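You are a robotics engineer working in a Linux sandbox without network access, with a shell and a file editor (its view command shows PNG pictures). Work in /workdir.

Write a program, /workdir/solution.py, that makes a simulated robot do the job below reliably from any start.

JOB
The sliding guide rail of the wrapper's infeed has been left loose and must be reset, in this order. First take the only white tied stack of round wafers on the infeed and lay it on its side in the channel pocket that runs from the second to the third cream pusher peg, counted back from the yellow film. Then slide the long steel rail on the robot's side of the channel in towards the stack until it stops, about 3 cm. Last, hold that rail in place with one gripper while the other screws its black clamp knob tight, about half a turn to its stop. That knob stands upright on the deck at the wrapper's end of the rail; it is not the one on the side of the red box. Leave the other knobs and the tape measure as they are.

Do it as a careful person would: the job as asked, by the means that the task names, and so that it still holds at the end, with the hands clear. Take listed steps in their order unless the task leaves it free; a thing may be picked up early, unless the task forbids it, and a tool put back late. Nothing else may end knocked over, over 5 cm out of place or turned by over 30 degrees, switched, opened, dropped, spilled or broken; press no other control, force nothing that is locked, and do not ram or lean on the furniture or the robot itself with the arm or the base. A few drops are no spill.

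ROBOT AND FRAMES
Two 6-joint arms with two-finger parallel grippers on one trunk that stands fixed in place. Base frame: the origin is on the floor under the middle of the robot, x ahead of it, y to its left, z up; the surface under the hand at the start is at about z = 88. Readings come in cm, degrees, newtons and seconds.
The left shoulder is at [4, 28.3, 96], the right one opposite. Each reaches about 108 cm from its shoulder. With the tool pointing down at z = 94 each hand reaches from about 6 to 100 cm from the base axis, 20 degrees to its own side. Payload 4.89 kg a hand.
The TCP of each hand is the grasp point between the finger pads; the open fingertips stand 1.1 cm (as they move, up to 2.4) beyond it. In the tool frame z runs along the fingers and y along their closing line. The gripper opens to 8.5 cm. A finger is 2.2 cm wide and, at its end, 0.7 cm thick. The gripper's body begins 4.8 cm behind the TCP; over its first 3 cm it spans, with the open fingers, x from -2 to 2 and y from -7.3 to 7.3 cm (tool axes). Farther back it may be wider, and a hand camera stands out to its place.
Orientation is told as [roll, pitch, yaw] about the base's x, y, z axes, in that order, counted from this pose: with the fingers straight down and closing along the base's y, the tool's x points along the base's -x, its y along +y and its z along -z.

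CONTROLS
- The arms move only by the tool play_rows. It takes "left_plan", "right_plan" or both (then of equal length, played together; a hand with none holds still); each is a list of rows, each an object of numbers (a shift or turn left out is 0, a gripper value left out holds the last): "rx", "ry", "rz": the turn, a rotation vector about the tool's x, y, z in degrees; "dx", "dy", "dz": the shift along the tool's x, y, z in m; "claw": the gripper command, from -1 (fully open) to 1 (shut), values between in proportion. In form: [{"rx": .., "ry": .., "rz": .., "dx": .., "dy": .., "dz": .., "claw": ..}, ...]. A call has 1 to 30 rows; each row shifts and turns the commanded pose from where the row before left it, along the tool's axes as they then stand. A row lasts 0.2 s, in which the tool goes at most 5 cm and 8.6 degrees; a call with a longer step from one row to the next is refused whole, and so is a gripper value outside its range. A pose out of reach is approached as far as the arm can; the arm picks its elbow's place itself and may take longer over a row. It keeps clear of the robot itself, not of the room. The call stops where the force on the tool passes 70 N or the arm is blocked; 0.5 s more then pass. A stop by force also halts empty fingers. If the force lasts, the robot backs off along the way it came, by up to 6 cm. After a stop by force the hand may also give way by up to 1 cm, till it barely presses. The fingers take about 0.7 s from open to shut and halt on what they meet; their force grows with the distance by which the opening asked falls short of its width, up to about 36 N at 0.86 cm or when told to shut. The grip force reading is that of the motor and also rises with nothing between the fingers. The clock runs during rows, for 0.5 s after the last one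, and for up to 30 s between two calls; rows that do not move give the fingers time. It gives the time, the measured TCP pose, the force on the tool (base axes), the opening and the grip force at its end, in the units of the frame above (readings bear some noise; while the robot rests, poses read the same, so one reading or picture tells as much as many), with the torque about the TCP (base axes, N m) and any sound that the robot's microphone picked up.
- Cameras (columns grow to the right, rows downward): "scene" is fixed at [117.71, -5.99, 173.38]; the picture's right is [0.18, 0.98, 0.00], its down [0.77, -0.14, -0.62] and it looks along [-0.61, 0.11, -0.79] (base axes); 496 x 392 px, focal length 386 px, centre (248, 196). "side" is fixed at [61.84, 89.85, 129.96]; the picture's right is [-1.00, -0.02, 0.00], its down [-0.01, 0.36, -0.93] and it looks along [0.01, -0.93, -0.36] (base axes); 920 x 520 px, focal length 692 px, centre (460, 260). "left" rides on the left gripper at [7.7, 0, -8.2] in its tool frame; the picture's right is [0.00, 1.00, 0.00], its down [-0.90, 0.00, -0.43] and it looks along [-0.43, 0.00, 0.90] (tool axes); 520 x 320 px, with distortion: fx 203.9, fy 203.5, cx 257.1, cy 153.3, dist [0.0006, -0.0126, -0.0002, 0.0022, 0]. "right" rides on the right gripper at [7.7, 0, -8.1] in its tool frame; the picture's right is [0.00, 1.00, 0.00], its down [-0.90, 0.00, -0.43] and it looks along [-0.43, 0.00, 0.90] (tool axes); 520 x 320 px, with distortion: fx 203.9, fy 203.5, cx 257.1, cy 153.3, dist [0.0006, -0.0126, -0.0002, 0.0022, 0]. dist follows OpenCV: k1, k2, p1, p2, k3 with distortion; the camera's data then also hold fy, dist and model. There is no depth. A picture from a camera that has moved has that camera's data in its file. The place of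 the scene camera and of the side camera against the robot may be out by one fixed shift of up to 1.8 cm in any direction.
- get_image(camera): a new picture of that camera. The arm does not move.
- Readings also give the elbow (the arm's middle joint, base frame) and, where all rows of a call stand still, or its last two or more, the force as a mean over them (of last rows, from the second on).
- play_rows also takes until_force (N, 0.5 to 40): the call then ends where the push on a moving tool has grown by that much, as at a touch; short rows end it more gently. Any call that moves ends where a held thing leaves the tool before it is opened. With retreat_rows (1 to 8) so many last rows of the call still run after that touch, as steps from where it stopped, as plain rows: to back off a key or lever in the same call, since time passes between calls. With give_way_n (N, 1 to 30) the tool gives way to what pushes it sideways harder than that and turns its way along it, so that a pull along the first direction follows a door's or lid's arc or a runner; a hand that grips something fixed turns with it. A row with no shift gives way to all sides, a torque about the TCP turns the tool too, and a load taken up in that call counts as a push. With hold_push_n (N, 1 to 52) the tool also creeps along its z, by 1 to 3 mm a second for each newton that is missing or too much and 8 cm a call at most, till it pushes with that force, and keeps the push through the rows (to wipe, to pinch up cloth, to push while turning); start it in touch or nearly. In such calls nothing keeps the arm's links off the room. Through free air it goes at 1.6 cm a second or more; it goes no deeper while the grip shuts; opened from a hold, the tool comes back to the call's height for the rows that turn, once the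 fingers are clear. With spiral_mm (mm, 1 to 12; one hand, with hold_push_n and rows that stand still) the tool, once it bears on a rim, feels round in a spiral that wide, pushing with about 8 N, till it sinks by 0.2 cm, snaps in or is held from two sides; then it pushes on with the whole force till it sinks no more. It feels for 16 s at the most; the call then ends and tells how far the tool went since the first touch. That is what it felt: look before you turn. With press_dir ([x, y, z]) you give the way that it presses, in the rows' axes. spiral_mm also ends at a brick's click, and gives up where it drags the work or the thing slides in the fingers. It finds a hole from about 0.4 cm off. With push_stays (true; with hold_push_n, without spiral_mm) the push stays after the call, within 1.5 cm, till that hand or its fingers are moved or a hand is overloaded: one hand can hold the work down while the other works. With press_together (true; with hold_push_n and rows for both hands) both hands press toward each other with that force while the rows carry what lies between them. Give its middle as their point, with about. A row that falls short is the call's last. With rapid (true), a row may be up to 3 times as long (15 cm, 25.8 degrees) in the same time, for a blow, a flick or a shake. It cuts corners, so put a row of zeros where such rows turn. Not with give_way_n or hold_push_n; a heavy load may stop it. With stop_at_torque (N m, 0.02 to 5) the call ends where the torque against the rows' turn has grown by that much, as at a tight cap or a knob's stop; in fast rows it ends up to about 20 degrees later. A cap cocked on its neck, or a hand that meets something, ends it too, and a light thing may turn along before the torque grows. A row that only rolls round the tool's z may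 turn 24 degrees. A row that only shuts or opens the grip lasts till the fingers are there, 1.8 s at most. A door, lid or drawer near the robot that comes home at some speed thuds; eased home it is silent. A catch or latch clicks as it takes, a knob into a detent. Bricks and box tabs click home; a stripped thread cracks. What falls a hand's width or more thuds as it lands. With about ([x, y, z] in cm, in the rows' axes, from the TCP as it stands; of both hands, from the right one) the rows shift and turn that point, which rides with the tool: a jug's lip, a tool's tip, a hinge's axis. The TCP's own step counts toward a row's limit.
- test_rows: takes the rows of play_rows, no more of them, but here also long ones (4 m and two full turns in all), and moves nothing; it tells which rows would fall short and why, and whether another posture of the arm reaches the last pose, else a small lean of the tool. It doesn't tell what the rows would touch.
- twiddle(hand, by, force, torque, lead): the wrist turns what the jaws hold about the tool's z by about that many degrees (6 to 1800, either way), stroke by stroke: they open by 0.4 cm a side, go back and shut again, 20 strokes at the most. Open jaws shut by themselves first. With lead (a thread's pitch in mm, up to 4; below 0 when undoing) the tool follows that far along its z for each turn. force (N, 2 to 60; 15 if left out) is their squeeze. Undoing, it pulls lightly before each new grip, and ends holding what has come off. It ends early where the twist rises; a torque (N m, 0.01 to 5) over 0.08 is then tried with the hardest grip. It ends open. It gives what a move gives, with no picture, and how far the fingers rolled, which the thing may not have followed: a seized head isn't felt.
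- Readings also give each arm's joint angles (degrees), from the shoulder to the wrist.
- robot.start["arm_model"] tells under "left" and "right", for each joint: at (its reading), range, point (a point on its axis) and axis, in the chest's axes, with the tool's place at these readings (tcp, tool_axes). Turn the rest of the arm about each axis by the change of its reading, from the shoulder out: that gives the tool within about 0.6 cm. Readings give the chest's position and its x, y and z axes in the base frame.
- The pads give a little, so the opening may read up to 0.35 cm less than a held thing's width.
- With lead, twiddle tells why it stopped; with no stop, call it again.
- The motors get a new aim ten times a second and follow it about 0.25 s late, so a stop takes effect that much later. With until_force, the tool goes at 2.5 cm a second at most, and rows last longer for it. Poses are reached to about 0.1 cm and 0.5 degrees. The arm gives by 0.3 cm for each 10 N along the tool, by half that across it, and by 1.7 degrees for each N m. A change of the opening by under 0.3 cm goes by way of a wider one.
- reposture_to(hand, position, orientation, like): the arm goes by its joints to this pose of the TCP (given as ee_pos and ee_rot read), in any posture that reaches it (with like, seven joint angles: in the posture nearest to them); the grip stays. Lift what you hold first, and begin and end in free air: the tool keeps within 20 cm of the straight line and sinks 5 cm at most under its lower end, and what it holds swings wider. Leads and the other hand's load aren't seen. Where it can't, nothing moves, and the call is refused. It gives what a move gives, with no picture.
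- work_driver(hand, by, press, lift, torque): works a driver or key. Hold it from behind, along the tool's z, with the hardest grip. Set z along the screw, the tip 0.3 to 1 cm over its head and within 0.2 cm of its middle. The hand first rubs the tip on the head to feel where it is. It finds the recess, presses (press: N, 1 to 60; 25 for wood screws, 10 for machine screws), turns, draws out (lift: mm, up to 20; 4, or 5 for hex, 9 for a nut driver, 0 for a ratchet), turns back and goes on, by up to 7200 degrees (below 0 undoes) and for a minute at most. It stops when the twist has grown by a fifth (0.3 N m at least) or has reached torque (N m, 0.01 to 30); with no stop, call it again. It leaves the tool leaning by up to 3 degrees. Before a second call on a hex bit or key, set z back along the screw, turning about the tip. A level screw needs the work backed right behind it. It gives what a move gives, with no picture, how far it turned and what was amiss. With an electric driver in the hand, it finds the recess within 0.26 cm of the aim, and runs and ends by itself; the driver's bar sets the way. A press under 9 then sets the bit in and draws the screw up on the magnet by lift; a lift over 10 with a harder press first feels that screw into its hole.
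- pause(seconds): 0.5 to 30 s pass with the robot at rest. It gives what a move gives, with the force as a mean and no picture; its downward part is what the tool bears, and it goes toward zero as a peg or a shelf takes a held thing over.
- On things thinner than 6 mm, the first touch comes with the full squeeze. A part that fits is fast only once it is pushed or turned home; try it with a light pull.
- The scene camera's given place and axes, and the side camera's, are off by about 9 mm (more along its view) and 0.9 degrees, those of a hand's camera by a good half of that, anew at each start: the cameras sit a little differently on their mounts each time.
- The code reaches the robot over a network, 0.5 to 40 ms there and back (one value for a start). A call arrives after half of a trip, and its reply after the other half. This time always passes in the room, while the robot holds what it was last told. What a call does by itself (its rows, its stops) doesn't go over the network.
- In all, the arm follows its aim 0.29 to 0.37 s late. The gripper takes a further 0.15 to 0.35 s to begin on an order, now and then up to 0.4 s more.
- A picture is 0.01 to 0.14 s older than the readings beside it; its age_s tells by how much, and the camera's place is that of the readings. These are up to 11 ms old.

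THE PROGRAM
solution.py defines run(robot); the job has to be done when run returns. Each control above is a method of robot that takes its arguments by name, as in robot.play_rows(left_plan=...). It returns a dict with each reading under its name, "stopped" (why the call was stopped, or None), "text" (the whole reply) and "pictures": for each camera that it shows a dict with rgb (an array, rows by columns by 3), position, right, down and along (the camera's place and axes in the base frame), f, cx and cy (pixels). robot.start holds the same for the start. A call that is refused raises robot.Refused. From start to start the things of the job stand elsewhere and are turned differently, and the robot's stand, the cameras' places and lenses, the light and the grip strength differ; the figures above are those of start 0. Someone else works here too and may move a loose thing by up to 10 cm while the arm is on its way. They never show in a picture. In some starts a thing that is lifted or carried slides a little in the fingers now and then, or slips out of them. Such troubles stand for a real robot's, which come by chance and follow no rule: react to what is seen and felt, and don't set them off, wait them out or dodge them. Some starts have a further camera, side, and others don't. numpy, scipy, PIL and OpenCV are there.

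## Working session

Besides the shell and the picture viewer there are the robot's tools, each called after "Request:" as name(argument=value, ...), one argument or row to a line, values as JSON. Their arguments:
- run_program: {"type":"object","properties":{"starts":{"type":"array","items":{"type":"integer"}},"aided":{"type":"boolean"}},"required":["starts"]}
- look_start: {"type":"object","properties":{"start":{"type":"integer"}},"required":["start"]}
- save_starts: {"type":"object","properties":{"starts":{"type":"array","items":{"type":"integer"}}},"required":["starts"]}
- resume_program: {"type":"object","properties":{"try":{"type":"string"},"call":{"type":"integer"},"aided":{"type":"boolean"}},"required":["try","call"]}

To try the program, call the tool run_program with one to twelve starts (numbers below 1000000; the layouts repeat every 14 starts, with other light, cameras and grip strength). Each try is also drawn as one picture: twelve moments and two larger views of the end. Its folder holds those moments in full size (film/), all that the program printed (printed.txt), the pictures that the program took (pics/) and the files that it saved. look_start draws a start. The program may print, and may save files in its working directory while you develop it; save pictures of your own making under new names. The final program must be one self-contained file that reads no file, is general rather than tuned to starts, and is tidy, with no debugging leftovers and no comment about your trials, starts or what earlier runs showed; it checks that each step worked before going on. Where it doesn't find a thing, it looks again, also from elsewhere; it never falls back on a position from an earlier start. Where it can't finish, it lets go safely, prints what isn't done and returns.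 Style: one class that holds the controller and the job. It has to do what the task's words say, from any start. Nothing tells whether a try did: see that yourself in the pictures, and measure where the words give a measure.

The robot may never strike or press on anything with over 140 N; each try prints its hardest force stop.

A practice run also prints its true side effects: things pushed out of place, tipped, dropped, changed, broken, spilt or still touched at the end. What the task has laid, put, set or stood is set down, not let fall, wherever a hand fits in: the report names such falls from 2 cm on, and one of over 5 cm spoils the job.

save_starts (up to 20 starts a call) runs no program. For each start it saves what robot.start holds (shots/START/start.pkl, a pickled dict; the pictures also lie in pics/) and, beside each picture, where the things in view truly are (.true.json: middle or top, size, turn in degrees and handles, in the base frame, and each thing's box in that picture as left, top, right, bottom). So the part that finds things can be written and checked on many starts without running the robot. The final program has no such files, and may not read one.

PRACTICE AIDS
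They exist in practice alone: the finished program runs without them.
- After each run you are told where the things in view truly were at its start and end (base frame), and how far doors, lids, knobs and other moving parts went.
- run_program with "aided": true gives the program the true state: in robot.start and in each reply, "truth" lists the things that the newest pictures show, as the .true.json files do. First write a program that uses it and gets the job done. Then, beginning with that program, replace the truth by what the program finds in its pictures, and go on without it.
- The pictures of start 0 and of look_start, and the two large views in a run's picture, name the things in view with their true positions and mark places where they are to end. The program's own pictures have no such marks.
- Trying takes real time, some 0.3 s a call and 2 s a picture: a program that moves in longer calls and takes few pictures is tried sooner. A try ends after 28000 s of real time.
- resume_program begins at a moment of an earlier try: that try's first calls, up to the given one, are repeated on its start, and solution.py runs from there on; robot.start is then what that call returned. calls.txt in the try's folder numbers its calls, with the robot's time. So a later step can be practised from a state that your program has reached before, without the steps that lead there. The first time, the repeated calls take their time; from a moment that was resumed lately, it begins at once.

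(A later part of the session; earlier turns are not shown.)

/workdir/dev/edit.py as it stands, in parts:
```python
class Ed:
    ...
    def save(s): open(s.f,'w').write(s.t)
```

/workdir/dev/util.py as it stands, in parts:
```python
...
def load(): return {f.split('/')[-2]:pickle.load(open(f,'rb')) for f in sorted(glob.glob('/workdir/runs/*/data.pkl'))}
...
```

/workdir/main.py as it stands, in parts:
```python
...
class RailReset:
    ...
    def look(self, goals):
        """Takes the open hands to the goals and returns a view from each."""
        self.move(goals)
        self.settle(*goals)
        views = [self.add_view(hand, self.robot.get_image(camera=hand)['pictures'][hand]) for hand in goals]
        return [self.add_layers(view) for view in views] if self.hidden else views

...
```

```bash
cd /workdir
python - <<'E'
import glob,json,re
for s in (127,128,133,129,131):
    d='runs/021_start%d/'%s
    out=[]
    for f in sorted(glob.glob(d+'pics/*.json')):
        n=f.split('/')[-1][:-5]
        if int(n[:3])<30: continue
        j=json.load(open(f)); p=j['position']
        out.append('%s%s(%.0f,%.0f,%.0f)'%(n[:3],n[4],*p))
    print(s,' '.join(out))
E
head -3 runs/021_start129/calls.txt
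```

```text
127 032r(63,-34,108) 037l(71,36,115) 043l(74,33,111) 046l(75,41,111) 052l(77,32,109) 083r(70,-9,115) 089r(75,-13,111) 092r(74,-5,111) 126r(63,-35,108) 145r(63,-35,108) 154r(71,-9,115) 157r(70,-2,115) 161r(70,-9,115) 167r(75,-13,111) 170r(74,-5,111)
128 030r(73,-5,115) 033l(73,20,115) 034r(73,-25,115) 038r(63,-32,111) 041r(63,-39,108) 046l(70,35,115) 052l(74,32,111) 056l(74,40,111) 062l(77,29,107) 092r(71,-14,115) 098r(74,-18,111) 102r(74,-10,111) 135r(63,-40,108) 154r(63,-40,108) 163r(70,-14,115) 166r(70,-8,115) 170r(70,-14,115) 176r(74,-18,111) 179r(74,-10,111)
133 030l(63,40,115) 031r(63,-5,115) 034l(63,20,115) 035r(63,-25,115) 039r(53,-32,111) 042r(53,-40,108) 047l(60,33,115) 053l(64,31,111) 057l(64,38,111) 063l(69,42,108) 094r(60,-14,115) 100r(64,-18,111) 103r(64,-10,111) 136r(53,-40,108) 154r(53,-40,108) 163r(60,-14,115) 166r(60,-8,115) 171r(60,-14,115) 176r(64,-18,112) 179r(64,-10,111)
129 032r(63,-35,108) 037l(70,40,115) 043l(74,34,111) 046l(74,42,111) 052l(80,43,109) 083l(70,38,115) 089l(74,34,111) 093l(74,41,111) 099l(78,46,108) 128r(70,-9,115) 134r(74,-13,111) 137r(74,-5,111) 169r(63,-35,108) 187r(63,-35,108) 204r(63,-35,108) 213r(70,-9,115) 216r(70,-3,115) 221r(70,-9,115) 226r(74,-13,111) 229r(74,-5,111)
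131 032r(58,-44,108) 037l(65,16,115) 043l(69,15,111) 046l(69,23,111) 052l(72,24,108) 080l(65,21,115) 086l(69,14,111) 089l(69,22,111) 095l(69,22,107) 127r(65,-19,115) 133r(69,-22,111) 136r(69,-15,111) 168r(58,-45,108) 186r(58,-45,108) 195r(65,-19,115) 198r(65,-13,115) 202r(65,-19,115) 207r(69,-23,111) 211r(69,-15,111)
1 1.9 s play_rows
2 2.9 s pause
3 2.9 s get_image
```

View /workdir/runs/021_start129/film.png

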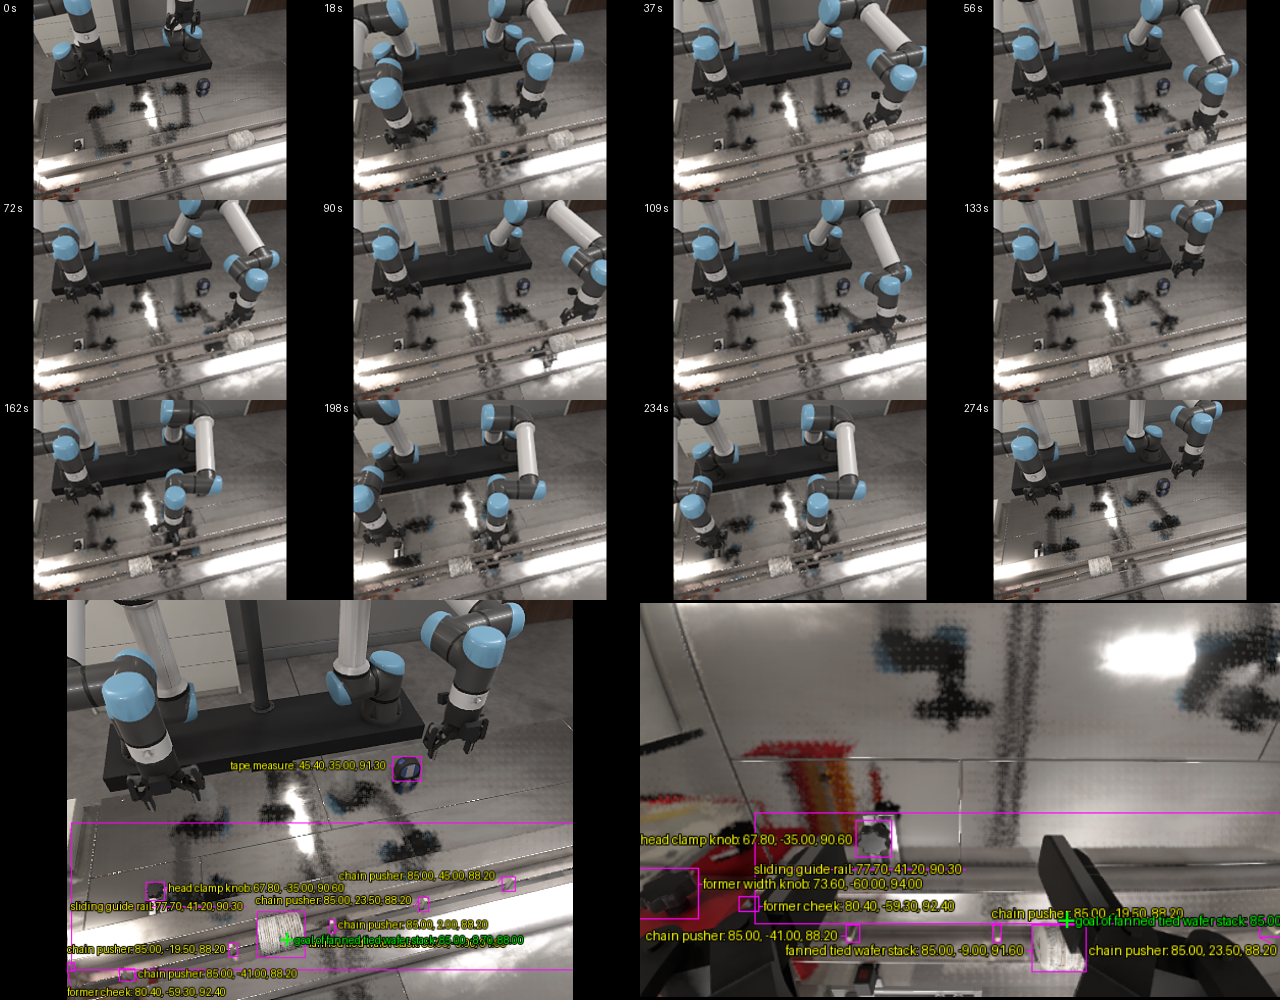

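```bash
cd /workdir && for s in 127 129 131; do echo -n "$s: "; sed -n '46,76p' runs/021_start$s/calls.txt | awk '{printf "%s@%s ", substr($4,1,4), $2}'; echo; done; python - <<'E'
import json,glob,numpy as np,sys
from PIL import Image
row=[]
for s,names in ((129,('046_left','093_left')),(131,('046_left','089_left'))):
    for n in names: row.append(Image.open('runs/021_start%d/pics/%s.png'%(s,n)).convert('RGB').resize((390,240)))
im=Image.new('RGB',(780,480))
for i,r in enumerate(row): im.paste(r,((i%2)*390,(i//2)*240))
im.save('dev/slips_021.png')
E
cmp solution.py main.py && cmp solution.py runs/021_start135/solution.py && echo same
```

```text
127: test@46.0 test@46.0 play@46.9 play@48.1 play@50.4 paus@51.4 play@53.3 play@55.3 test@55.3 play@57.0 play@59.0 play@64.3 play@65.6 play@68.4 paus@69.4 play@70.7 play@72.6 play@74.2 paus@75.2 play@76.3 play@79.7 play@81.8 paus@82.8 get_@82.8 play@85.9 play@87.0 play@88.0 paus@89.0 get_@89.0 play@90.4 paus@91.4 
129: test@50.0 test@50.0 play@51.2 play@52.5 play@54.9 paus@55.9 play@57.5 paus@58.5 play@59.3 play@61.2 play@62.4 paus@63.4 play@66.2 play@67.7 play@71.7 play@74.0 play@74.8 play@76.7 play@78.1 paus@79.1 play@80.0 play@80.8 play@81.6 paus@82.6 get_@82.6 play@85.1 play@86.1 play@87.2 paus@88.2 get_@88.2 play@89.2 
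131: test@46.1 test@46.1 play@46.9 play@48.8 play@51.2 paus@52.2 play@54.2 play@56.1 test@56.1 play@57.7 play@60.3 paus@61.3 play@62.7 play@64.5 play@66.3 play@67.2 paus@68.2 play@69.0 play@69.8 play@72.2 paus@73.2 get_@73.2 play@75.6 play@76.8 play@77.8 paus@78.8 get_@78.9 play@80.1 paus@81.1 get_@81.1 test@86.3 
same
```

View /workdir/dev/slips_021.png

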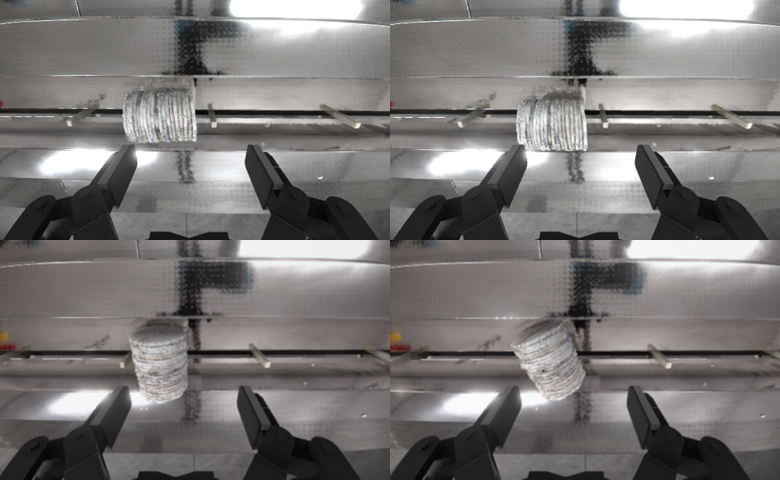

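```bash
cd /workdir
cmp solution.py main.py
```

```text
(no output)
```

Request:
run_program(
  starts=[136,137,138,139,140,141,142,143,144,145,146,147],
)

```text
start 136: the program ran to its end; ended at 202 s after 144 calls; force stops 0; side effects: none; picture: runs/022_start136/film.png
truly, at the start (base frame, cm): fanned tied wafer stack middle [78.5, 12.0, 91.7], turned 57.0 degrees; head feed pocket top [80.0, -13.7, 88.0], turned -90.0 degrees; sliding guide rail middle [69.7, 36.3, 90.3], slid to 3.0 (shut 0.0, open 3.0); head clamp knob middle [62.8, -40.0, 90.6], turned to 170.0 degrees (shut 0.0, open 180.0); tape measure middle [32.3, 29.7, 91.3], turned -90.0 degrees
truly, at the end (base frame, cm): fanned tied wafer stack middle [80.1, -13.5, 91.6], turned 91.0 degrees; sliding guide rail middle [72.7, 36.3, 90.3], slid to -0.0 (shut 0.0, open 3.0); head clamp knob middle [62.8, -40.0, 90.6], turned to -0.0 degrees (shut 0.0, open 180.0); tape measure middle [32.3, 29.7, 91.3], turned -90.0 degrees; chain pusher middle [80.0, 40.0, 88.2], slid to -0.0 (shut -10.4, open 0.4); chain pusher middle [80.0, -24.5, 88.2], slid to -0.0 (shut -10.4, open 0.4); heater switch middle [45.0, -66.0, 94.1], turned to 60.0 degrees (shut 0.0, open 60.0); chain pusher middle [80.0, -46.0, 88.2], slid to -0.0 (shut -10.4, open 0.4); chain pusher middle [80.0, 18.5, 88.2], slid to -0.0 (shut -10.4, open 0.4); start button middle [36.0, -65.0, 93.7], slid to -0.0 (shut 0.0, open 0.5); former width knob middle [68.7, -65.0, 94.0], turned to 0.0 degrees (shut 0.0, open 270.0); chain carrier middle [80.5, 28.2, 79.4], slid to 0.0 (shut -100.8, open 110.4); chain pusher middle [80.0, 28.2, 78.2], slid to -0.0 (shut -0.4, open 10.4); chain carrier middle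 [80.4, -46.0, 79.4], slid to 0.0 (shut -175.0, open 36.3); former cheek middle [75.4, -64.3, 92.4], slid to 0.0 (shut 0.0, open 1.2); chain carrier middle [80.5, 18.5, 79.4], slid to 0.0 (shut -110.4, open 100.8)
truly, parts that move: sliding guide rail slides from 0 (shut) to 30 (open) mm: 30 at the start, 0 to 30 on the way, -0 at the end; head clamp knob turns from 0 (shut) to 180 (open) degrees: 170 at the start, -0 to 170 on the way, -0 at the end; chain pusher slides from -104 (shut) to 4 (open) mm: -0 at the start, -0 to -0 on the way, -0 at the end; chain carrier slides from -1008 (shut) to 1104 (open) mm: 0 at the start, 0 to 0 on the way, 0 at the end; chain carrier slides from -1320 (shut) to 793 (open) mm: 0 at the start, 0 to 0 on the way, 0 at the end; chain carrier slides from -1438 (shut) to 675 (open) mm: 0 at the start, 0 to 0 on the way, 0 at the end; chain pusher slides from -4 (shut) to 104 (open) mm: -0 at the start, -0 to -0 on the way, -0 at the end; chain carrier slides from -1104 (shut) to 1008 (open) mm: 0 at the start, 0 to 0 on the way, 0 at the end
Done.

start 137: the program ran to its end; ended at 203 s after 144 calls; force stops 0; side effects: none; picture: runs/022_start137/film.png
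truly, at the start (base frame, cm): fanned tied wafer stack middle [73.4, 33.7, 91.7], turned -99.0 degrees; head feed pocket top [75.0, -13.7, 88.0], turned -90.0 degrees; sliding guide rail middle [64.7, 36.2, 90.3], slid to 3.0 (shut 0.0, open 3.0); head clamp knob middle [57.8, -40.0, 90.6], turned to 170.0 degrees (shut 0.0, open 180.0)
truly, at the end (base frame, cm): fanned tied wafer stack middle [75.0, -13.6, 91.6], turned -90.0 degrees; head feed pocket top [75.0, -13.7, 88.0], turned -90.0 degrees; sliding guide rail middle [67.7, 36.2, 90.3], slid to 0.0 (shut 0.0, open 3.0); head clamp knob middle [57.8, -40.0, 90.6], turned to -0.0 degrees (shut 0.0, open 180.0); tape measure middle [42.0, 47.9, 91.3], turned -90.0 degrees; chain pusher middle [75.0, -24.5, 88.2], slid to -0.0 (shut -10.4, open 0.4); chain pusher middle [75.0, 40.0, 88.2], slid to -0.0 (shut -10.4, open 0.4); chain pusher middle [75.0, -46.0, 88.2], slid to -0.0 (shut -10.4, open 0.4); heater switch middle [40.0, -66.0, 94.1], turned to 60.0 degrees (shut 0.0, open 60.0); chain pusher middle [75.0, 18.5, 88.2], slid to -0.0 (shut -10.4, open 0.4); former width knob middle [63.6, -65.0, 94.0], turned to 0.0 degrees (shut 0.0, open 270.0); start button middle [31.0, -65.0, 93.7], slid to -0.0 (shut 0.0, open 0.5); chain carrier middle [75.5, 28.1, 79.4], slid to 0.0 (shut -100.8, open 110.4); former cheek middle [70.4, -64.3, 92.4], slid to 0.0 (shut 0.0, open 1.2); chain carrier middle [75.5, 18.5, 79.4], slid to 0.0 (shut -110.4, open 100.8); chain carrier middle [75.5, 49.6, 79.4], slid to 0.0 (shut -79.3, open 132.0)
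truly, parts that move: sliding guide rail slides from 0 (shut) to 30 (open) mm: 30 at the start, -0 to 30 on the way, 0 at the end; head clamp knob turns from 0 (shut) to 180 (open) degrees: 170 at the start, -0 to 170 on the way, -0 at the end; chain pusher slides from -104 (shut) to 4 (open) mm: -0 at the start, -0 to -0 on the way, -0 at the end; chain carrier slides from -1320 (shut) to 793 (open) mm: 0 at the start, 0 to 0 on the way, 0 at the end; chain carrier slides from -1438 (shut) to 675 (open) mm: 0 at the start, 0 to 0 on the way, 0 at the end; chain carrier slides from -1223 (shut) to 890 (open) mm: 0 at the start, 0 to 0 on the way, 0 at the end; chain carrier slides from -1534 (shut) to 578 (open) mm: 0 at the start, 0 to 0 on the way, 0 at the end; chain carrier slides from -793 (shut) to 1320 (open) mm: 0 at the start, 0 to 0 on the way, 0 at the end
Done.

start 138: the program ran to its end; ended at 209 s after 144 calls; force stops 0; side effects: none; picture: runs/022_start138/film.png
truly, at the start (base frame, cm): fanned tied wafer stack middle [73.2, 19.4, 91.7], turned 99.0 degrees; head feed pocket top [75.0, -18.7, 88.0], turned -90.0 degrees; sliding guide rail middle [64.7, 31.3, 90.3], slid to 3.0 (shut 0.0, open 3.0); head clamp knob middle [57.8, -45.0, 90.6], turned to 170.0 degrees (shut 0.0, open 180.0); tape measure middle [35.6, 24.4, 91.3], turned -94.0 degrees; chain pusher middle [75.0, -29.5, 88.2], slid to -0.0 (shut -10.4, open 0.4)
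truly, at the end (base frame, cm): fanned tied wafer stack middle [75.0, -18.8, 91.6], turned 89.0 degrees; head feed pocket top [75.0, -18.7, 88.0], turned -90.0 degrees; sliding guide rail middle [67.7, 31.3, 90.3], slid to 0.0 (shut 0.0, open 3.0); head clamp knob middle [57.8, -45.0, 90.6], turned to -0.0 degrees (shut 0.0, open 180.0); tape measure middle [35.6, 24.4, 91.3], turned -94.0 degrees; chain pusher middle [75.0, 35.0, 88.2], slid to -0.0 (shut -10.4, open 0.4); chain pusher middle [75.0, -29.5, 88.2], slid to -0.0 (shut -10.4, open 0.4); chain pusher middle [75.0, 13.5, 88.2], slid to -0.0 (shut -10.4, open 0.4); heater switch middle [40.0, -71.0, 94.1], turned to 60.0 degrees (shut 0.0, open 60.0); chain pusher middle [75.0, -51.0, 88.2], slid to -0.0 (shut -10.4, open 0.4); start button middle [31.0, -70.0, 93.7], slid to -0.0 (shut 0.0, open 0.5); former width knob middle [63.7, -70.0, 94.0], turned to 0.0 degrees (shut 0.0, open 270.0); chain carrier middle [75.4, 23.2, 79.4], slid to 0.0 (shut -100.8, open 110.4); chain carrier middle [75.4, -41.3, 79.4], slid to 0.0 (shut -165.3, open 46.0); chain carrier middle [75.4, 35.0, 79.4], slid to 0.0 (shut -89.0, open 122.3); chain carrier middle [75.4, -29.5, 79.4], slid to 0.0 (shut -153.4, open 57.8)
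truly, parts that move: sliding guide rail slides from 0 (shut) to 30 (open) mm: 30 at the start, 0 to 30 on the way, 0 at the end; head clamp knob turns from 0 (shut) to 180 (open) degrees: 170 at the start, -0 to 170 on the way, -0 at the end; chain pusher slides from -104 (shut) to 4 (open) mm: -0 at the start, -0 to -0 on the way, -0 at the end; chain carrier slides from -1320 (shut) to 793 (open) mm: 0 at the start, 0 to 0 on the way, 0 at the end; chain carrier slides from -1008 (shut) to 1104 (open) mm: 0 at the start, 0 to 0 on the way, 0 at the end; chain carrier slides from -1438 (shut) to 675 (open) mm: 0 at the start, 0 to 0 on the way, 0 at the end; chain carrier slides from -1104 (shut) to 1008 (open) mm: 0 at the start, 0 to 0 on the way, 0 at the end; chain carrier slides from -1534 (shut) to 578 (open) mm: 0 at the start, 0 to 0 on the way, 0 at the end
Done.

start 139: the program ran to its end; ended at 247 s after 176 calls; force stops 0; side effects: none; picture: runs/022_start139/film.png
truly, at the start (base frame, cm): fanned tied wafer stack middle [75.0, 29.6, 91.6], turned -90.0 degrees; head feed pocket top [75.0, -18.7, 88.0], turned -90.0 degrees; sliding guide rail middle [64.7, 31.3, 90.3], slid to 3.0 (shut 0.0, open 3.0); head clamp knob middle [57.8, -45.0, 90.6], turned to 170.0 degrees (shut 0.0, open 180.0); tape measure middle [31.8, 24.5, 91.3], turned -92.0 degrees; chain pusher middle [75.0, -29.4, 88.2], slid to -0.0 (shut -10.4, open 0.4); chain pusher middle [75.0, 13.6, 88.2], slid to -0.0 (shut -10.4, open 0.4)
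truly, at the end (base frame, cm): fanned tied wafer stack middle [75.0, -18.5, 91.6], turned -90.0 degrees; head feed pocket top [75.0, -18.7, 88.0], turned -90.0 degrees; sliding guide rail middle [67.7, 31.3, 90.3], slid to -0.0 (shut 0.0, open 3.0); head clamp knob middle [57.8, -45.0, 90.6], turned to -0.0 degrees (shut 0.0, open 180.0); tape measure middle [31.8, 24.5, 91.3], turned -92.0 degrees; chain pusher middle [75.0, 35.1, 88.2], slid to -0.0 (shut -10.4, open 0.4); chain pusher middle [75.0, -29.4, 88.2], slid to -0.0 (shut -10.4, open 0.4); chain pusher middle [75.0, -50.9, 88.2], slid to -0.0 (shut -10.4, open 0.4); chain pusher middle [75.0, 13.6, 88.2], slid to -0.0 (shut -10.4, open 0.4); heater switch middle [40.1, -71.0, 94.1], turned to 60.0 degrees (shut 0.0, open 60.0); start button middle [31.0, -70.0, 93.7], slid to -0.0 (shut 0.0, open 0.5); former width knob middle [63.7, -70.0, 94.0], turned to 0.0 degrees (shut 0.0, open 270.0); chain carrier middle [75.5, 35.1, 79.4], slid to 0.0 (shut -89.0, open 122.3); chain carrier middle [75.5, 13.6, 79.4], slid to 0.0 (shut -110.4, open 100.8); former cheek middle [70.5, -69.3, 92.4], slid to 0.0 (shut 0.0, open 1.2); chain carrier middle [75.5, 44.7, 79.4], slid to 0.0 (shut -79.3, open 132.0)
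truly, parts that move: sliding guide rail slides from 0 (shut) to 30 (open) mm: 30 at the start, -0 to 30 on the way, -0 at the end; head clamp knob turns from 0 (shut) to 180 (open) degrees: 170 at the start, 0 to 170 on the way, -0 at the end; chain pusher slides from -104 (shut) to 4 (open) mm: -0 at the start, -0 to -0 on the way, -0 at the end; chain carrier slides from -1320 (shut) to 793 (open) mm: 0 at the start, 0 to 0 on the way, 0 at the end; chain carrier slides from -1223 (shut) to 890 (open) mm: 0 at the start, 0 to 0 on the way, 0 at the end; chain carrier slides from -1438 (shut) to 675 (open) mm: 0 at the start, 0 to 0 on the way, 0 at the end; chain carrier slides from -793 (shut) to 1320 (open) mm: 0 at the start, 0 to 0 on the way, 0 at the end; chain carrier slides from -1104 (shut) to 1008 (open) mm: 0 at the start, 0 to 0 on the way, 0 at the end
Done.

start 140: the program ran to its end; ended at 202 s after 144 calls; force stops 0; side effects: none; picture: runs/022_start140/film.png
truly, at the start (base frame, cm): fanned tied wafer stack middle [80.0, 39.6, 91.6], turned -90.0 degrees; head feed pocket top [80.0, -8.7, 88.0], turned -90.0 degrees; sliding guide rail middle [69.7, 41.2, 90.3], slid to 3.0 (shut 0.0, open 3.0); head clamp knob middle [62.8, -35.0, 90.6], turned to 170.0 degrees (shut 0.0, open 180.0); tape measure middle [47.0, 17.6, 91.3], turned -90.0 degrees; chain pusher middle [80.0, -19.5, 88.2], slid to -0.0 (shut -10.4, open 0.4)
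truly, at the end (base frame, cm): fanned tied wafer stack middle [80.0, -8.9, 91.6], turned -90.0 degrees; sliding guide rail middle [72.7, 41.2, 90.3], slid to 0.0 (shut 0.0, open 3.0); head clamp knob middle [62.8, -35.0, 90.6], turned to -0.0 degrees (shut 0.0, open 180.0); tape measure middle [47.0, 17.6, 91.3], turned -90.0 degrees; chain pusher middle [80.0, 45.0, 88.2], slid to -0.0 (shut -10.4, open 0.4); chain pusher middle [80.0, -19.5, 88.2], slid to -0.0 (shut -10.4, open 0.4); heater switch middle [45.0, -61.0, 94.1], turned to 60.0 degrees (shut 0.0, open 60.0); chain pusher middle [80.0, -41.0, 88.2], slid to -0.0 (shut -10.4, open 0.4); chain pusher middle [80.0, 23.5, 88.2], slid to -0.0 (shut -10.4, open 0.4); start button middle [36.0, -60.0, 93.7], slid to -0.0 (shut 0.0, open 0.5); former width knob middle [68.6, -60.0, 94.0], turned to 0.0 degrees (shut 0.0, open 270.0); chain carrier middle [80.5, 33.1, 79.4], slid to 0.0 (shut -100.8, open 110.4); chain pusher middle [80.0, 33.1, 78.2], slid to -0.0 (shut -0.4, open 10.4); chain carrier middle [80.5, 45.0, 79.4], slid to 0.0 (shut -89.0, open 122.3); former cheek middle [75.4, -59.3, 92.4], slid to 0.0 (shut 0.0, open 1.2); chain carrier middle [80.5, 23.5, 79.4], slid to 0.0 (shut -110.4, open 100.8)
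truly, parts that move: sliding guide rail slides from 0 (shut) to 30 (open) mm: 30 at the start, 0 to 30 on the way, 0 at the end; head clamp knob turns from 0 (shut) to 180 (open) degrees: 170 at the start, -0 to 170 on the way, -0 at the end; chain pusher slides from -104 (shut) to 4 (open) mm: -0 at the start, -0 to -0 on the way, -0 at the end; chain carrier slides from -1438 (shut) to 675 (open) mm: 0 at the start, 0 to 0 on the way, 0 at the end; chain carrier slides from -1104 (shut) to 1008 (open) mm: 0 at the start, 0 to 0 on the way, 0 at the end; chain carrier slides from -1320 (shut) to 793 (open) mm: 0 at the start, 0 to 0 on the way, 0 at the end; chain carrier slides from -1534 (shut) to 578 (open) mm: 0 at the start, 0 to 0 on the way, 0 at the end; chain carrier slides from -1223 (shut) to 890 (open) mm: 0 at the start, 0 to 0 on the way, 0 at the end
Done.

start 141: the program ran to its end; ended at 222 s after 160 calls; force stops 0; side effects: none; picture: runs/022_start141/film.png
truly, at the start (base frame, cm): fanned tied wafer stack middle [83.4, 36.8, 91.8], turned -134.0 degrees; head feed pocket top [85.0, -8.7, 88.0], turned -90.0 degrees; sliding guide rail middle [74.7, 41.2, 90.3], slid to 3.0 (shut 0.0, open 3.0); head clamp knob middle [67.8, -35.0, 90.6], turned to 170.0 degrees (shut 0.0, open 180.0); tape measure middle [69.6, 35.0, 91.4], turned -90.0 degrees
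truly, at the end (base frame, cm): fanned tied wafer stack middle [85.0, -8.4, 91.6], turned -90.0 degrees; head feed pocket top [85.0, -8.7, 88.0], turned -90.0 degrees; sliding guide rail middle [77.7, 41.2, 90.3], slid to -0.0 (shut 0.0, open 3.0); head clamp knob middle [67.8, -35.0, 90.6], turned to 3.8 degrees (shut 0.0, open 180.0); tape measure middle [70.0, 34.9, 91.3], turned -93.0 degrees; chain pusher middle [85.0, -19.5, 88.2], slid to -0.0 (shut -10.4, open 0.4); chain pusher middle [85.0, 45.0, 88.2], slid to -0.0 (shut -10.4, open 0.4); chain pusher middle [85.0, -41.0, 88.2], slid to -0.0 (shut -10.4, open 0.4); chain pusher middle [85.0, 23.5, 88.2], slid to -0.0 (shut -10.4, open 0.4); heater switch middle [50.0, -61.0, 94.1], turned to 60.0 degrees (shut 0.0, open 60.0); start button middle [41.0, -60.0, 93.7], slid to -0.0 (shut 0.0, open 0.5); former width knob middle [73.6, -60.0, 94.0], turned to 0.0 degrees (shut 0.0, open 270.0); chain carrier middle [85.5, 23.5, 79.4], slid to 0.0 (shut -110.4, open 100.8); former cheek middle [80.4, -59.3, 92.4], slid to 0.0 (shut 0.0, open 1.2); chain carrier middle [85.5, 54.6, 79.4], slid to 0.0 (shut -79.3, open 132.0); chain pusher middle [85.0, 2.0, 88.2], slid to -0.0 (shut -10.4, open 0.4)
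truly, parts that move: sliding guide rail slides from 0 (shut) to 30 (open) mm: 30 at the start, -0 to 30 on the way, -0 at the end; head clamp knob turns from 0 (shut) to 180 (open) degrees: 170 at the start, 3.8 to 170 on the way, 3.8 at the end; chain pusher slides from -104 (shut) to 4 (open) mm: -0 at the start, -0 to -0 on the way, -0 at the end; former cheek slides from 0 (shut) to 12 (open) mm: 0 at the start, 0 to 0 on the way, 0 at the end; former width knob turns from 0 (shut) to 270 (open) degrees: 0 at the start, 0 to 0 on the way, 0 at the end; unwind roller turns from 0 (shut) to 360 (open) degrees: -0.1 at the start, -0.1 to -0.1 on the way, -0.1 at the end; heater switch turns from 0 (shut) to 60 (open) degrees: 60 at the start, 60 to 60 on the way, 60 at the end; start button slides from 0 (shut) to 5 (open) mm: -0 at the start, -0 to -0 on the way, -0 at the end
Done.

start 142: the program ran to its end; ended at 199 s after 144 calls; force stops 0; side effects: none; picture: runs/022_start142/film.png
truly, at the start (base frame, cm): fanned tied wafer stack middle [84.6, 35.9, 91.7], turned -4.0 degrees; head feed pocket top [85.0, -13.7, 88.0], turned -90.0 degrees; sliding guide rail middle [74.7, 36.2, 90.3], slid to 3.0 (shut 0.0, open 3.0); head clamp knob middle [67.8, -40.0, 90.6], turned to 170.0 degrees (shut 0.0, open 180.0); tape measure middle [52.0, 26.5, 91.3], turned -90.0 degrees; chain pusher middle [85.0, -24.5, 88.2], slid to -0.0 (shut -10.4, open 0.4)
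truly, at the end (base frame, cm): fanned tied wafer stack middle [85.0, -13.6, 91.6], turned -90.0 degrees; head feed pocket top [85.0, -13.7, 88.0], turned -90.0 degrees; sliding guide rail middle [77.7, 36.2, 90.3], slid to 0.0 (shut 0.0, open 3.0); head clamp knob middle [67.8, -40.0, 90.6], turned to -0.0 degrees (shut 0.0, open 180.0); tape measure middle [52.0, 26.5, 91.3], turned -90.0 degrees; chain pusher middle [85.0, 40.0, 88.2], slid to -0.0 (shut -10.4, open 0.4); chain pusher middle [85.0, -24.5, 88.2], slid to -0.0 (shut -10.4, open 0.4); chain pusher middle [85.0, 18.5, 88.2], slid to -0.0 (shut -10.4, open 0.4); chain pusher middle [85.0, -46.0, 88.2], slid to -0.0 (shut -10.4, open 0.4); heater switch middle [50.0, -66.0, 94.1], turned to 60.0 degrees (shut 0.0, open 60.0); start button middle [41.0, -65.0, 93.7], slid to -0.0 (shut 0.0, open 0.5); former width knob middle [73.6, -65.0, 94.0], turned to 0.0 degrees (shut 0.0, open 270.0); chain carrier middle [85.5, 28.1, 79.4], slid to 0.0 (shut -100.8, open 110.4); chain pusher middle [85.0, 28.1, 78.2], slid to -0.0 (shut -0.4, open 10.4); chain carrier middle [85.5, 18.5, 79.4], slid to 0.0 (shut -110.4, open 100.8); chain carrier middle [85.4, -46.0, 79.4], slid to 0.0 (shut -175.0, open 36.3)
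truly, parts that move: sliding guide rail slides from 0 (shut) to 30 (open) mm: 30 at the start, -0 to 30 on the way, 0 at the end; head clamp knob turns from 0 (shut) to 180 (open) degrees: 170 at the start, -0 to 170 on the way, -0 at the end; chain pusher slides from -104 (shut) to 4 (open) mm: -0 at the start, -0 to -0 on the way, -0 at the end; chain carrier slides from -1320 (shut) to 793 (open) mm: 0 at the start, 0 to 0 on the way, 0 at the end; chain carrier slides from -1438 (shut) to 675 (open) mm: 0 at the start, 0 to 0 on the way, 0 at the end; chain carrier slides from -1104 (shut) to 1008 (open) mm: 0 at the start, 0 to 0 on the way, 0 at the end; chain carrier slides from -1223 (shut) to 890 (open) mm: 0 at the start, 0 to 0 on the way, 0 at the end; chain carrier slides from -1534 (shut) to 578 (open) mm: 0 at the start, 0 to 0 on the way, 0 at the end
Done.

start 143: the program ran to its end; ended at 202 s after 144 calls; force stops 0; side effects: none; picture: runs/022_start143/film.png
truly, at the start (base frame, cm): fanned tied wafer stack middle [83.6, 37.8, 91.7], turned 93.0 degrees; head feed pocket top [85.0, -8.7, 88.0], turned -90.0 degrees; sliding guide rail middle [74.7, 41.2, 90.3], slid to 3.0 (shut 0.0, open 3.0); head clamp knob middle [67.8, -35.0, 90.6], turned to 170.0 degrees (shut 0.0, open 180.0); tape measure middle [45.4, 35.0, 91.3], turned -90.0 degrees
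truly, at the end (base frame, cm): fanned tied wafer stack middle [84.9, -8.7, 91.6], turned 90.0 degrees; head feed pocket top [85.0, -8.7, 88.0], turned -90.0 degrees; sliding guide rail middle [77.7, 41.2, 90.3], slid to -0.0 (shut 0.0, open 3.0); head clamp knob middle [67.8, -35.0, 90.6], turned to -0.0 degrees (shut 0.0, open 180.0); tape measure middle [45.4, 35.0, 91.3], turned -90.0 degrees; chain pusher middle [85.0, -19.5, 88.2], slid to -0.0 (shut -10.4, open 0.4); chain pusher middle [85.0, 45.0, 88.2], slid to -0.0 (shut -10.4, open 0.4); chain pusher middle [85.0, -41.0, 88.2], slid to -0.0 (shut -10.4, open 0.4); chain pusher middle [85.0, 23.5, 88.2], slid to -0.0 (shut -10.4, open 0.4); heater switch middle [50.0, -61.0, 94.1], turned to 60.0 degrees (shut 0.0, open 60.0); start button middle [41.0, -60.0, 93.7], slid to -0.0 (shut 0.0, open 0.5); former width knob middle [73.6, -60.0, 94.0], turned to 0.0 degrees (shut 0.0, open 270.0); chain carrier middle [85.4, -31.4, 79.4], slid to 0.0 (shut -165.3, open 46.0); chain carrier middle [85.5, 33.1, 79.4], slid to 0.0 (shut -100.8, open 110.4); chain carrier middle [85.5, 45.0, 79.4], slid to 0.0 (shut -89.0, open 122.3); chain carrier middle [85.4, -41.0, 79.4], slid to 0.0 (shut -175.0, open 36.3)
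truly, parts that move: sliding guide rail slides from 0 (shut) to 30 (open) mm: 30 at the start, -0 to 30 on the way, -0 at the end; head clamp knob turns from 0 (shut) to 180 (open) degrees: 170 at the start, -0 to 170 on the way, -0 at the end; chain pusher slides from -104 (shut) to 4 (open) mm: -0 at the start, -0 to -0 on the way, -0 at the end; chain carrier slides from -1438 (shut) to 675 (open) mm: 0 at the start, 0 to 0 on the way, 0 at the end; chain carrier slides from -1104 (shut) to 1008 (open) mm: 0 at the start, 0 to 0 on the way, 0 at the end; chain carrier slides from -1320 (shut) to 793 (open) mm: 0 at the start, 0 to 0 on the way, 0 at the end; chain carrier slides from -1534 (shut) to 578 (open) mm: 0 at the start, 0 to 0 on the way, 0 at the end; chain carrier slides from -1223 (shut) to 890 (open) mm: 0 at the start, 0 to 0 on the way, 0 at the end
Done.

start 144: the program ran to its end; ended at 196 s after 144 calls; force stops 0; side effects: none; picture: runs/022_start144/film.png
truly, at the start (base frame, cm): fanned tied wafer stack middle [78.1, 24.0, 91.7], turned 9.0 degrees; head feed pocket top [80.0, -13.7, 88.0], turned -90.0 degrees; sliding guide rail middle [69.7, 36.3, 90.3], slid to 3.0 (shut 0.0, open 3.0); head clamp knob middle [62.8, -40.0, 90.6], turned to 170.0 degrees (shut 0.0, open 180.0); tape measure middle [47.0, 20.7, 91.3], turned -90.0 degrees; chain pusher middle [80.0, 18.6, 88.2], slid to -0.0 (shut -10.4, open 0.4)
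truly, at the end (base frame, cm): fanned tied wafer stack middle [80.0, -13.9, 91.6], turned 90.0 degrees; head feed pocket top [80.0, -13.7, 88.0], turned -90.0 degrees; sliding guide rail middle [72.7, 36.3, 90.3], slid to -0.0 (shut 0.0, open 3.0); head clamp knob middle [62.8, -40.0, 90.6], turned to -0.0 degrees (shut 0.0, open 180.0); tape measure middle [47.0, 20.7, 91.3], turned -90.0 degrees; chain pusher middle [80.0, 40.1, 88.2], slid to -0.0 (shut -10.4, open 0.4); chain pusher middle [80.0, -24.4, 88.2], slid to -0.0 (shut -10.4, open 0.4); chain pusher middle [80.0, -45.9, 88.2], slid to -0.0 (shut -10.4, open 0.4); chain pusher middle [80.0, 18.6, 88.2], slid to -0.0 (shut -10.4, open 0.4); heater switch middle [45.1, -66.0, 94.1], turned to 60.0 degrees (shut 0.0, open 60.0); start button middle [36.0, -65.0, 93.7], slid to -0.0 (shut 0.0, open 0.5); former width knob middle [68.7, -65.0, 94.0], turned to 0.0 degrees (shut 0.0, open 270.0); wafer crumb middle [82.1, 50.0, 88.1], turned -65.0 degrees; chain carrier middle [80.4, 28.2, 79.4], slid to 0.0 (shut -100.8, open 110.4); chain carrier middle [80.4, -24.4, 79.4], slid to 0.0 (shut -153.4, open 57.8); chain carrier middle [80.4, -45.9, 79.4], slid to 0.0 (shut -175.0, open 36.3)
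truly, parts that move: sliding guide rail slides from 0 (shut) to 30 (open) mm: 30 at the start, -0 to 30 on the way, -0 at the end; head clamp knob turns from 0 (shut) to 180 (open) degrees: 170 at the start, -0 to 170 on the way, -0 at the end; chain pusher slides from -104 (shut) to 4 (open) mm: -0 at the start, -0 to -0 on the way, -0 at the end; chain carrier slides from -1008 (shut) to 1104 (open) mm: 0 at the start, 0 to 0 on the way, 0 at the end; chain carrier slides from -1320 (shut) to 793 (open) mm: 0 at the start, 0 to 0 on the way, 0 at the end; chain carrier slides from -1438 (shut) to 675 (open) mm: 0 at the start, 0 to 0 on the way, 0 at the end; chain carrier slides from -1104 (shut) to 1008 (open) mm: 0 at the start, 0 to 0 on the way, 0 at the end; chain carrier slides from -1534 (shut) to 578 (open) mm: 0 at the start, 0 to 0 on the way, 0 at the end
Done.

start 145: the program ran to its end; ended at 206 s after 144 calls; force stops 0; side effects: none; picture: runs/022_start145/film.png
truly, at the start (base frame, cm): fanned tied wafer stack middle [79.5, 19.4, 91.7], turned 0.0 degrees; head feed pocket top [80.0, -18.7, 88.0], turned -90.0 degrees; sliding guide rail middle [69.7, 31.2, 90.3], slid to 3.0 (shut 0.0, open 3.0); head clamp knob middle [62.8, -45.0, 90.6], turned to 170.0 degrees (shut 0.0, open 180.0); tape measure middle [47.0, 14.3, 91.3], turned -90.0 degrees; chain pusher middle [80.0, -29.5, 88.2], slid to -0.0 (shut -10.4, open 0.4); chain pusher middle [80.0, -8.0, 88.2], slid to -0.0 (shut -10.4, open 0.4); chain pusher middle [80.0, -51.0, 88.2], slid to -0.0 (shut -10.4, open 0.4)
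truly, at the end (base frame, cm): fanned tied wafer stack middle [80.0, -18.9, 91.6], turned 90.0 degrees; head feed pocket top [80.0, -18.7, 88.0], turned -90.0 degrees; sliding guide rail middle [72.7, 31.2, 90.3], slid to 0.0 (shut 0.0, open 3.0); head clamp knob middle [62.8, -45.0, 90.6], turned to -0.0 degrees (shut 0.0, open 180.0); tape measure middle [47.0, 14.3, 91.3], turned -90.0 degrees; chain pusher middle [80.0, 35.0, 88.2], slid to -0.0 (shut -10.4, open 0.4); chain pusher middle [80.0, -29.5, 88.2], slid to -0.0 (shut -10.4, open 0.4); heater switch middle [45.0, -71.0, 94.1], turned to 60.0 degrees (shut 0.0, open 60.0); chain pusher middle [80.0, -51.0, 88.2], slid to -0.0 (shut -10.4, open 0.4); chain pusher middle [80.0, 13.5, 88.2], slid to -0.0 (shut -10.4, open 0.4); start button middle [36.0, -70.0, 93.7], slid to -0.0 (shut 0.0, open 0.5); former width knob middle [68.6, -70.0, 94.0], turned to 0.0 degrees (shut 0.0, open 270.0); wafer crumb middle [82.1, 45.0, 88.1], turned -65.0 degrees; chain carrier middle [80.5, 23.1, 79.4], slid to 0.0 (shut -100.8, open 110.4); chain carrier middle [80.5, 35.0, 79.4], slid to 0.0 (shut -89.0, open 122.3); former cheek middle [75.4, -69.3, 92.4], slid to 0.0 (shut 0.0, open 1.2)
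truly, parts that move: sliding guide rail slides from 0 (shut) to 30 (open) mm: 30 at the start, -0 to 30 on the way, 0 at the end; head clamp knob turns from 0 (shut) to 180 (open) degrees: 170 at the start, -0 to 170 on the way, -0 at the end; chain pusher slides from -104 (shut) to 4 (open) mm: -0 at the start, -0 to -0 on the way, -0 at the end; former cheek slides from 0 (shut) to 12 (open) mm: 0 at the start, 0 to 0 on the way, 0 at the end; former width knob turns from 0 (shut) to 270 (open) degrees: 0 at the start, 0 to 0 on the way, 0 at the end; unwind roller turns from 0 (shut) to 360 (open) degrees: -0.1 at the start, -0.1 to -0.1 on the way, -0.1 at the end; heater switch turns from 0 (shut) to 60 (open) degrees: 60 at the start, 60 to 60 on the way, 60 at the end; start button slides from 0 (shut) to 5 (open) mm: -0 at the start, -0 to -0 on the way, -0 at the end
Done.

start 146: the program ran to its end; ended at 207 s after 144 calls; force stops 0; side effects: none; picture: runs/022_start146/film.png
truly, at the start (base frame, cm): fanned tied wafer stack middle [80.0, 34.6, 91.6], turned -90.0 degrees; head feed pocket top [80.0, -13.7, 88.0], turned -90.0 degrees; sliding guide rail middle [69.7, 36.3, 90.3], slid to 3.0 (shut 0.0, open 3.0); head clamp knob middle [62.8, -40.0, 90.6], turned to 170.0 degrees (shut 0.0, open 180.0); tape measure middle [35.5, 30.1, 91.3], turned -93.0 degrees
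truly, at the end (base frame, cm): fanned tied wafer stack middle [80.0, -13.6, 91.6], turned -90.0 degrees; head feed pocket top [80.0, -13.7, 88.0], turned -90.0 degrees; sliding guide rail middle [72.7, 36.3, 90.3], slid to -0.0 (shut 0.0, open 3.0); head clamp knob middle [62.8, -40.0, 90.6], turned to -0.0 degrees (shut 0.0, open 180.0); tape measure middle [35.5, 30.1, 91.3], turned -93.0 degrees; chain pusher middle [80.0, 40.0, 88.2], slid to -0.0 (shut -10.4, open 0.4); chain pusher middle [80.0, -24.5, 88.2], slid to -0.0 (shut -10.4, open 0.4); heater switch middle [45.1, -66.0, 94.1], turned to 60.0 degrees (shut 0.0, open 60.0); chain pusher middle [80.0, -46.0, 88.2], slid to -0.0 (shut -10.4, open 0.4); chain pusher middle [80.0, 18.5, 88.2], slid to -0.0 (shut -10.4, open 0.4); start button middle [36.0, -65.0, 93.7], slid to -0.0 (shut 0.0, open 0.5); former width knob middle [68.7, -65.0, 94.0], turned to 0.0 degrees (shut 0.0, open 270.0); chain carrier middle [80.5, -36.3, 79.4], slid to 0.0 (shut -165.3, open 46.0); wafer crumb middle [82.1, 50.0, 88.1], turned -65.0 degrees; chain carrier middle [80.5, 40.0, 79.4], slid to 0.0 (shut -89.0, open 122.3); chain carrier middle [80.5, -24.5, 79.4], slid to 0.0 (shut -153.4, open 57.8)
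truly, parts that move: sliding guide rail slides from 0 (shut) to 30 (open) mm: 30 at the start, -0 to 30 on the way, -0 at the end; head clamp knob turns from 0 (shut) to 180 (open) degrees: 170 at the start, -0 to 170 on the way, -0 at the end; chain pusher slides from -104 (shut) to 4 (open) mm: -0 at the start, -0 to -0 on the way, -0 at the end; chain carrier slides from -1320 (shut) to 793 (open) mm: 0 at the start, 0 to 0 on the way, 0 at the end; chain carrier slides from -1438 (shut) to 675 (open) mm: 0 at the start, 0 to 0 on the way, 0 at the end; chain carrier slides from -1223 (shut) to 890 (open) mm: 0 at the start, 0 to 0 on the way, 0 at the end; chain carrier slides from -1534 (shut) to 578 (open) mm: 0 at the start, 0 to 0 on the way, 0 at the end; chain carrier slides from -1653 (shut) to 460 (open) mm: 0 at the start, 0 to 0 on the way, 0 at the end
Done.

start 147: the program ran to its end; ended at 246 s after 178 calls; force stops 0; side effects: none; picture: runs/022_start147/film.png
truly, at the start (base frame, cm): fanned tied wafer stack middle [75.0, 34.6, 91.6], turned -90.0 degrees; head feed pocket top [75.0, -13.7, 88.0], turned -90.0 degrees; sliding guide rail middle [64.7, 36.2, 90.3], slid to 3.0 (shut 0.0, open 3.0); head clamp knob middle [57.8, -40.0, 90.6], turned to 170.0 degrees (shut 0.0, open 180.0); tape measure middle [42.0, 24.3, 91.3], turned -90.0 degrees
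truly, at the end (base frame, cm): fanned tied wafer stack middle [75.0, -13.6, 91.6], turned -90.0 degrees; head feed pocket top [75.0, -13.7, 88.0], turned -90.0 degrees; sliding guide rail middle [67.7, 36.2, 90.3], slid to 0.0 (shut 0.0, open 3.0); head clamp knob middle [57.8, -40.0, 90.6], turned to -0.0 degrees (shut 0.0, open 180.0); tape measure middle [42.0, 24.3, 91.3], turned -90.0 degrees; chain pusher middle [75.0, 40.0, 88.2], slid to -0.0 (shut -10.4, open 0.4); chain pusher middle [75.0, -24.5, 88.2], slid to -0.0 (shut -10.4, open 0.4); chain pusher middle [75.0, -46.0, 88.2], slid to -0.0 (shut -10.4, open 0.4); chain pusher middle [75.0, 18.5, 88.2], slid to -0.0 (shut -10.4, open 0.4); heater switch middle [40.0, -66.0, 94.1], turned to 60.0 degrees (shut 0.0, open 60.0); start button middle [31.0, -65.0, 93.7], slid to -0.0 (shut 0.0, open 0.5); former width knob middle [63.6, -65.0, 94.0], turned to 0.0 degrees (shut 0.0, open 270.0); chain carrier middle [75.5, 40.0, 79.4], slid to 0.0 (shut -89.0, open 122.3); chain carrier middle [75.5, 18.5, 79.4], slid to 0.0 (shut -110.4, open 100.8); former cheek middle [70.4, -64.3, 92.4], slid to 0.0 (shut 0.0, open 1.2); chain carrier middle [75.5, 49.6, 79.4], slid to 0.0 (shut -79.3, open 132.0)
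truly, parts that move: sliding guide rail slides from 0 (shut) to 30 (open) mm: 30 at the start, -0 to 30 on the way, 0 at the end; head clamp knob turns from 0 (shut) to 180 (open) degrees: 170 at the start, -0 to 170 on the way, -0 at the end; chain pusher slides from -104 (shut) to 4 (open) mm: -0 at the start, -0 to -0 on the way, -0 at the end; chain carrier slides from -1008 (shut) to 1104 (open) mm: 0 at the start, 0 to 0 on the way, 0 at the end; chain carrier slides from -1320 (shut) to 793 (open) mm: 0 at the start, 0 to 0 on the way, 0 at the end; chain carrier slides from -1438 (shut) to 675 (open) mm: 0 at the start, 0 to 0 on the way, 0 at the end; chain carrier slides from -1223 (shut) to 890 (open) mm: 0 at the start, 0 to 0 on the way, 0 at the end; chain carrier slides from -1534 (shut) to 578 (open) mm: 0 at the start, 0 to 0 on the way, 0 at the end
Not done: sliding the rail in.
```

```bash
cd /workdir
cat main.py dev/hooks.py > solution.py; sed -n '108,142p' runs/022_start141/calls.txt | awk '{printf "%s@%s ", substr($4,1,4), $2}'; echo; for f in runs/020*/log.txt; do echo -n "$(basename $(dirname $f)) "; grep "tighten_knob/stroke {" $f | sed -E 's/.* r \[[^]]*\] \[[^,]*,[^,]*,([^]]*)\].*T\[[^,]*,[^,]*,([^]]*)\] w([0-9.]*) g([0-9.]*) *(.{0,17}).*/y\1 T\2 g\4 \5|/; s/stopped in row/S/' | tr '\n' ' '; echo; done
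```

```text
paus@153.6 play@155.8 play@157.7 play@159.0 play@160.6 play@162.5 paus@163.5 play@165.4 play@166.8 paus@167.9 play@168.7 paus@169.8 get_@169.8 play@171.9 play@173.1 play@175.0 paus@176.0 play@178.1 play@180.1 play@181.1 play@182.7 play@184.0 paus@185.0 play@186.9 play@188.3 paus@189.3 play@190.4 paus@191.4 get_@191.4 play@192.9 play@194.7 play@195.6 paus@196.6 play@199.7 play@201.9 
020_start112 y -64.1 T -0.49 g36.7 S 23| y -97.2 T 0.44 g36.9 | y 38.7 T -0.63 g37.0 S 3 | y 5.8 T 0.52 g36.2 | 
020_start113 y -62.7 T -0.45 g31.2 S 23| y -96.2 T 0.44 g31.2 | y 43.8 T -0.55 g30.9 S 2 | y 10.8 T 0.59 g30.9 | 
020_start114 y -67.4 T -0.4 g38.9 S 24| y -99.9 T 0.67 g39.0 | y 43.1 T -0.67 g38.7 S 2 | y 11.4 T 0.85 g38.7 | 
020_start115 y -60.8 T -0.49 g28.9 S 23| y -93.5 T 0.55 g29.2 | y 42.4 T -0.63 g28.6 S 2 | y 10.5 T 0.58 g28.7 | 
020_start116 y -64.9 T -0.34 g23.6 S 23| y -98.8 T 0.33 g23.6 | y 44.1 T -0.35 g23.5 S 2 | y 10.8 T 0.47 g24.0 | 
020_start117 y -61.5 T -0.38 g24.3 S 23| y -95.0 T 0.36 g24.2 | y 21.9 T -0.31 g23.4 S 5 | y -11.7 T 0.52 g23.8 | 
020_start118 y -58.5 T -0.41 g24.2 S 22| y -91.5 T 0.53 g25.1 | y 43.5 T -0.47 g25.0 S 2 | y 10.7 T 0.54 g25.1 | 
020_start119 y -65.4 T -0.36 g23.6 S 23| y -98.8 T 0.37 g22.6 | y 23.1 T -0.39 g21.9 S 5 | y -9.9 T 0.51 g23.0 | 
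020_start120 y -66.4 T -0.4 g44.1 S 23| y -99.2 T 0.67 g43.8 | y 43.5 T -0.68 g44.1 S 2 | y 11.4 T 0.88 g43.4 | 
020_start121 y -65.5 T -0.46 g40.9 S 23| y -98.8 T 0.59 g41.9 | y 43.6 T -0.65 g42.4 S 2 | y 11.6 T 0.86 g42.4 | 
020_start122 y -58.8 T -0.32 g38.7 S 22| y -91.5 T 0.8 g38.6 | y 43.4 T -0.65 g38.9 S 2 | y 11.6 T 0.8 g39.2 | 
020_start123 y -65.0 T -0.51 g27.2 S 23| y -97.9 T 0.47 g26.5 | y 42.4 T -0.6 g26.7 S 3 | y 10.0 T 0.6 g27.2 | 
```

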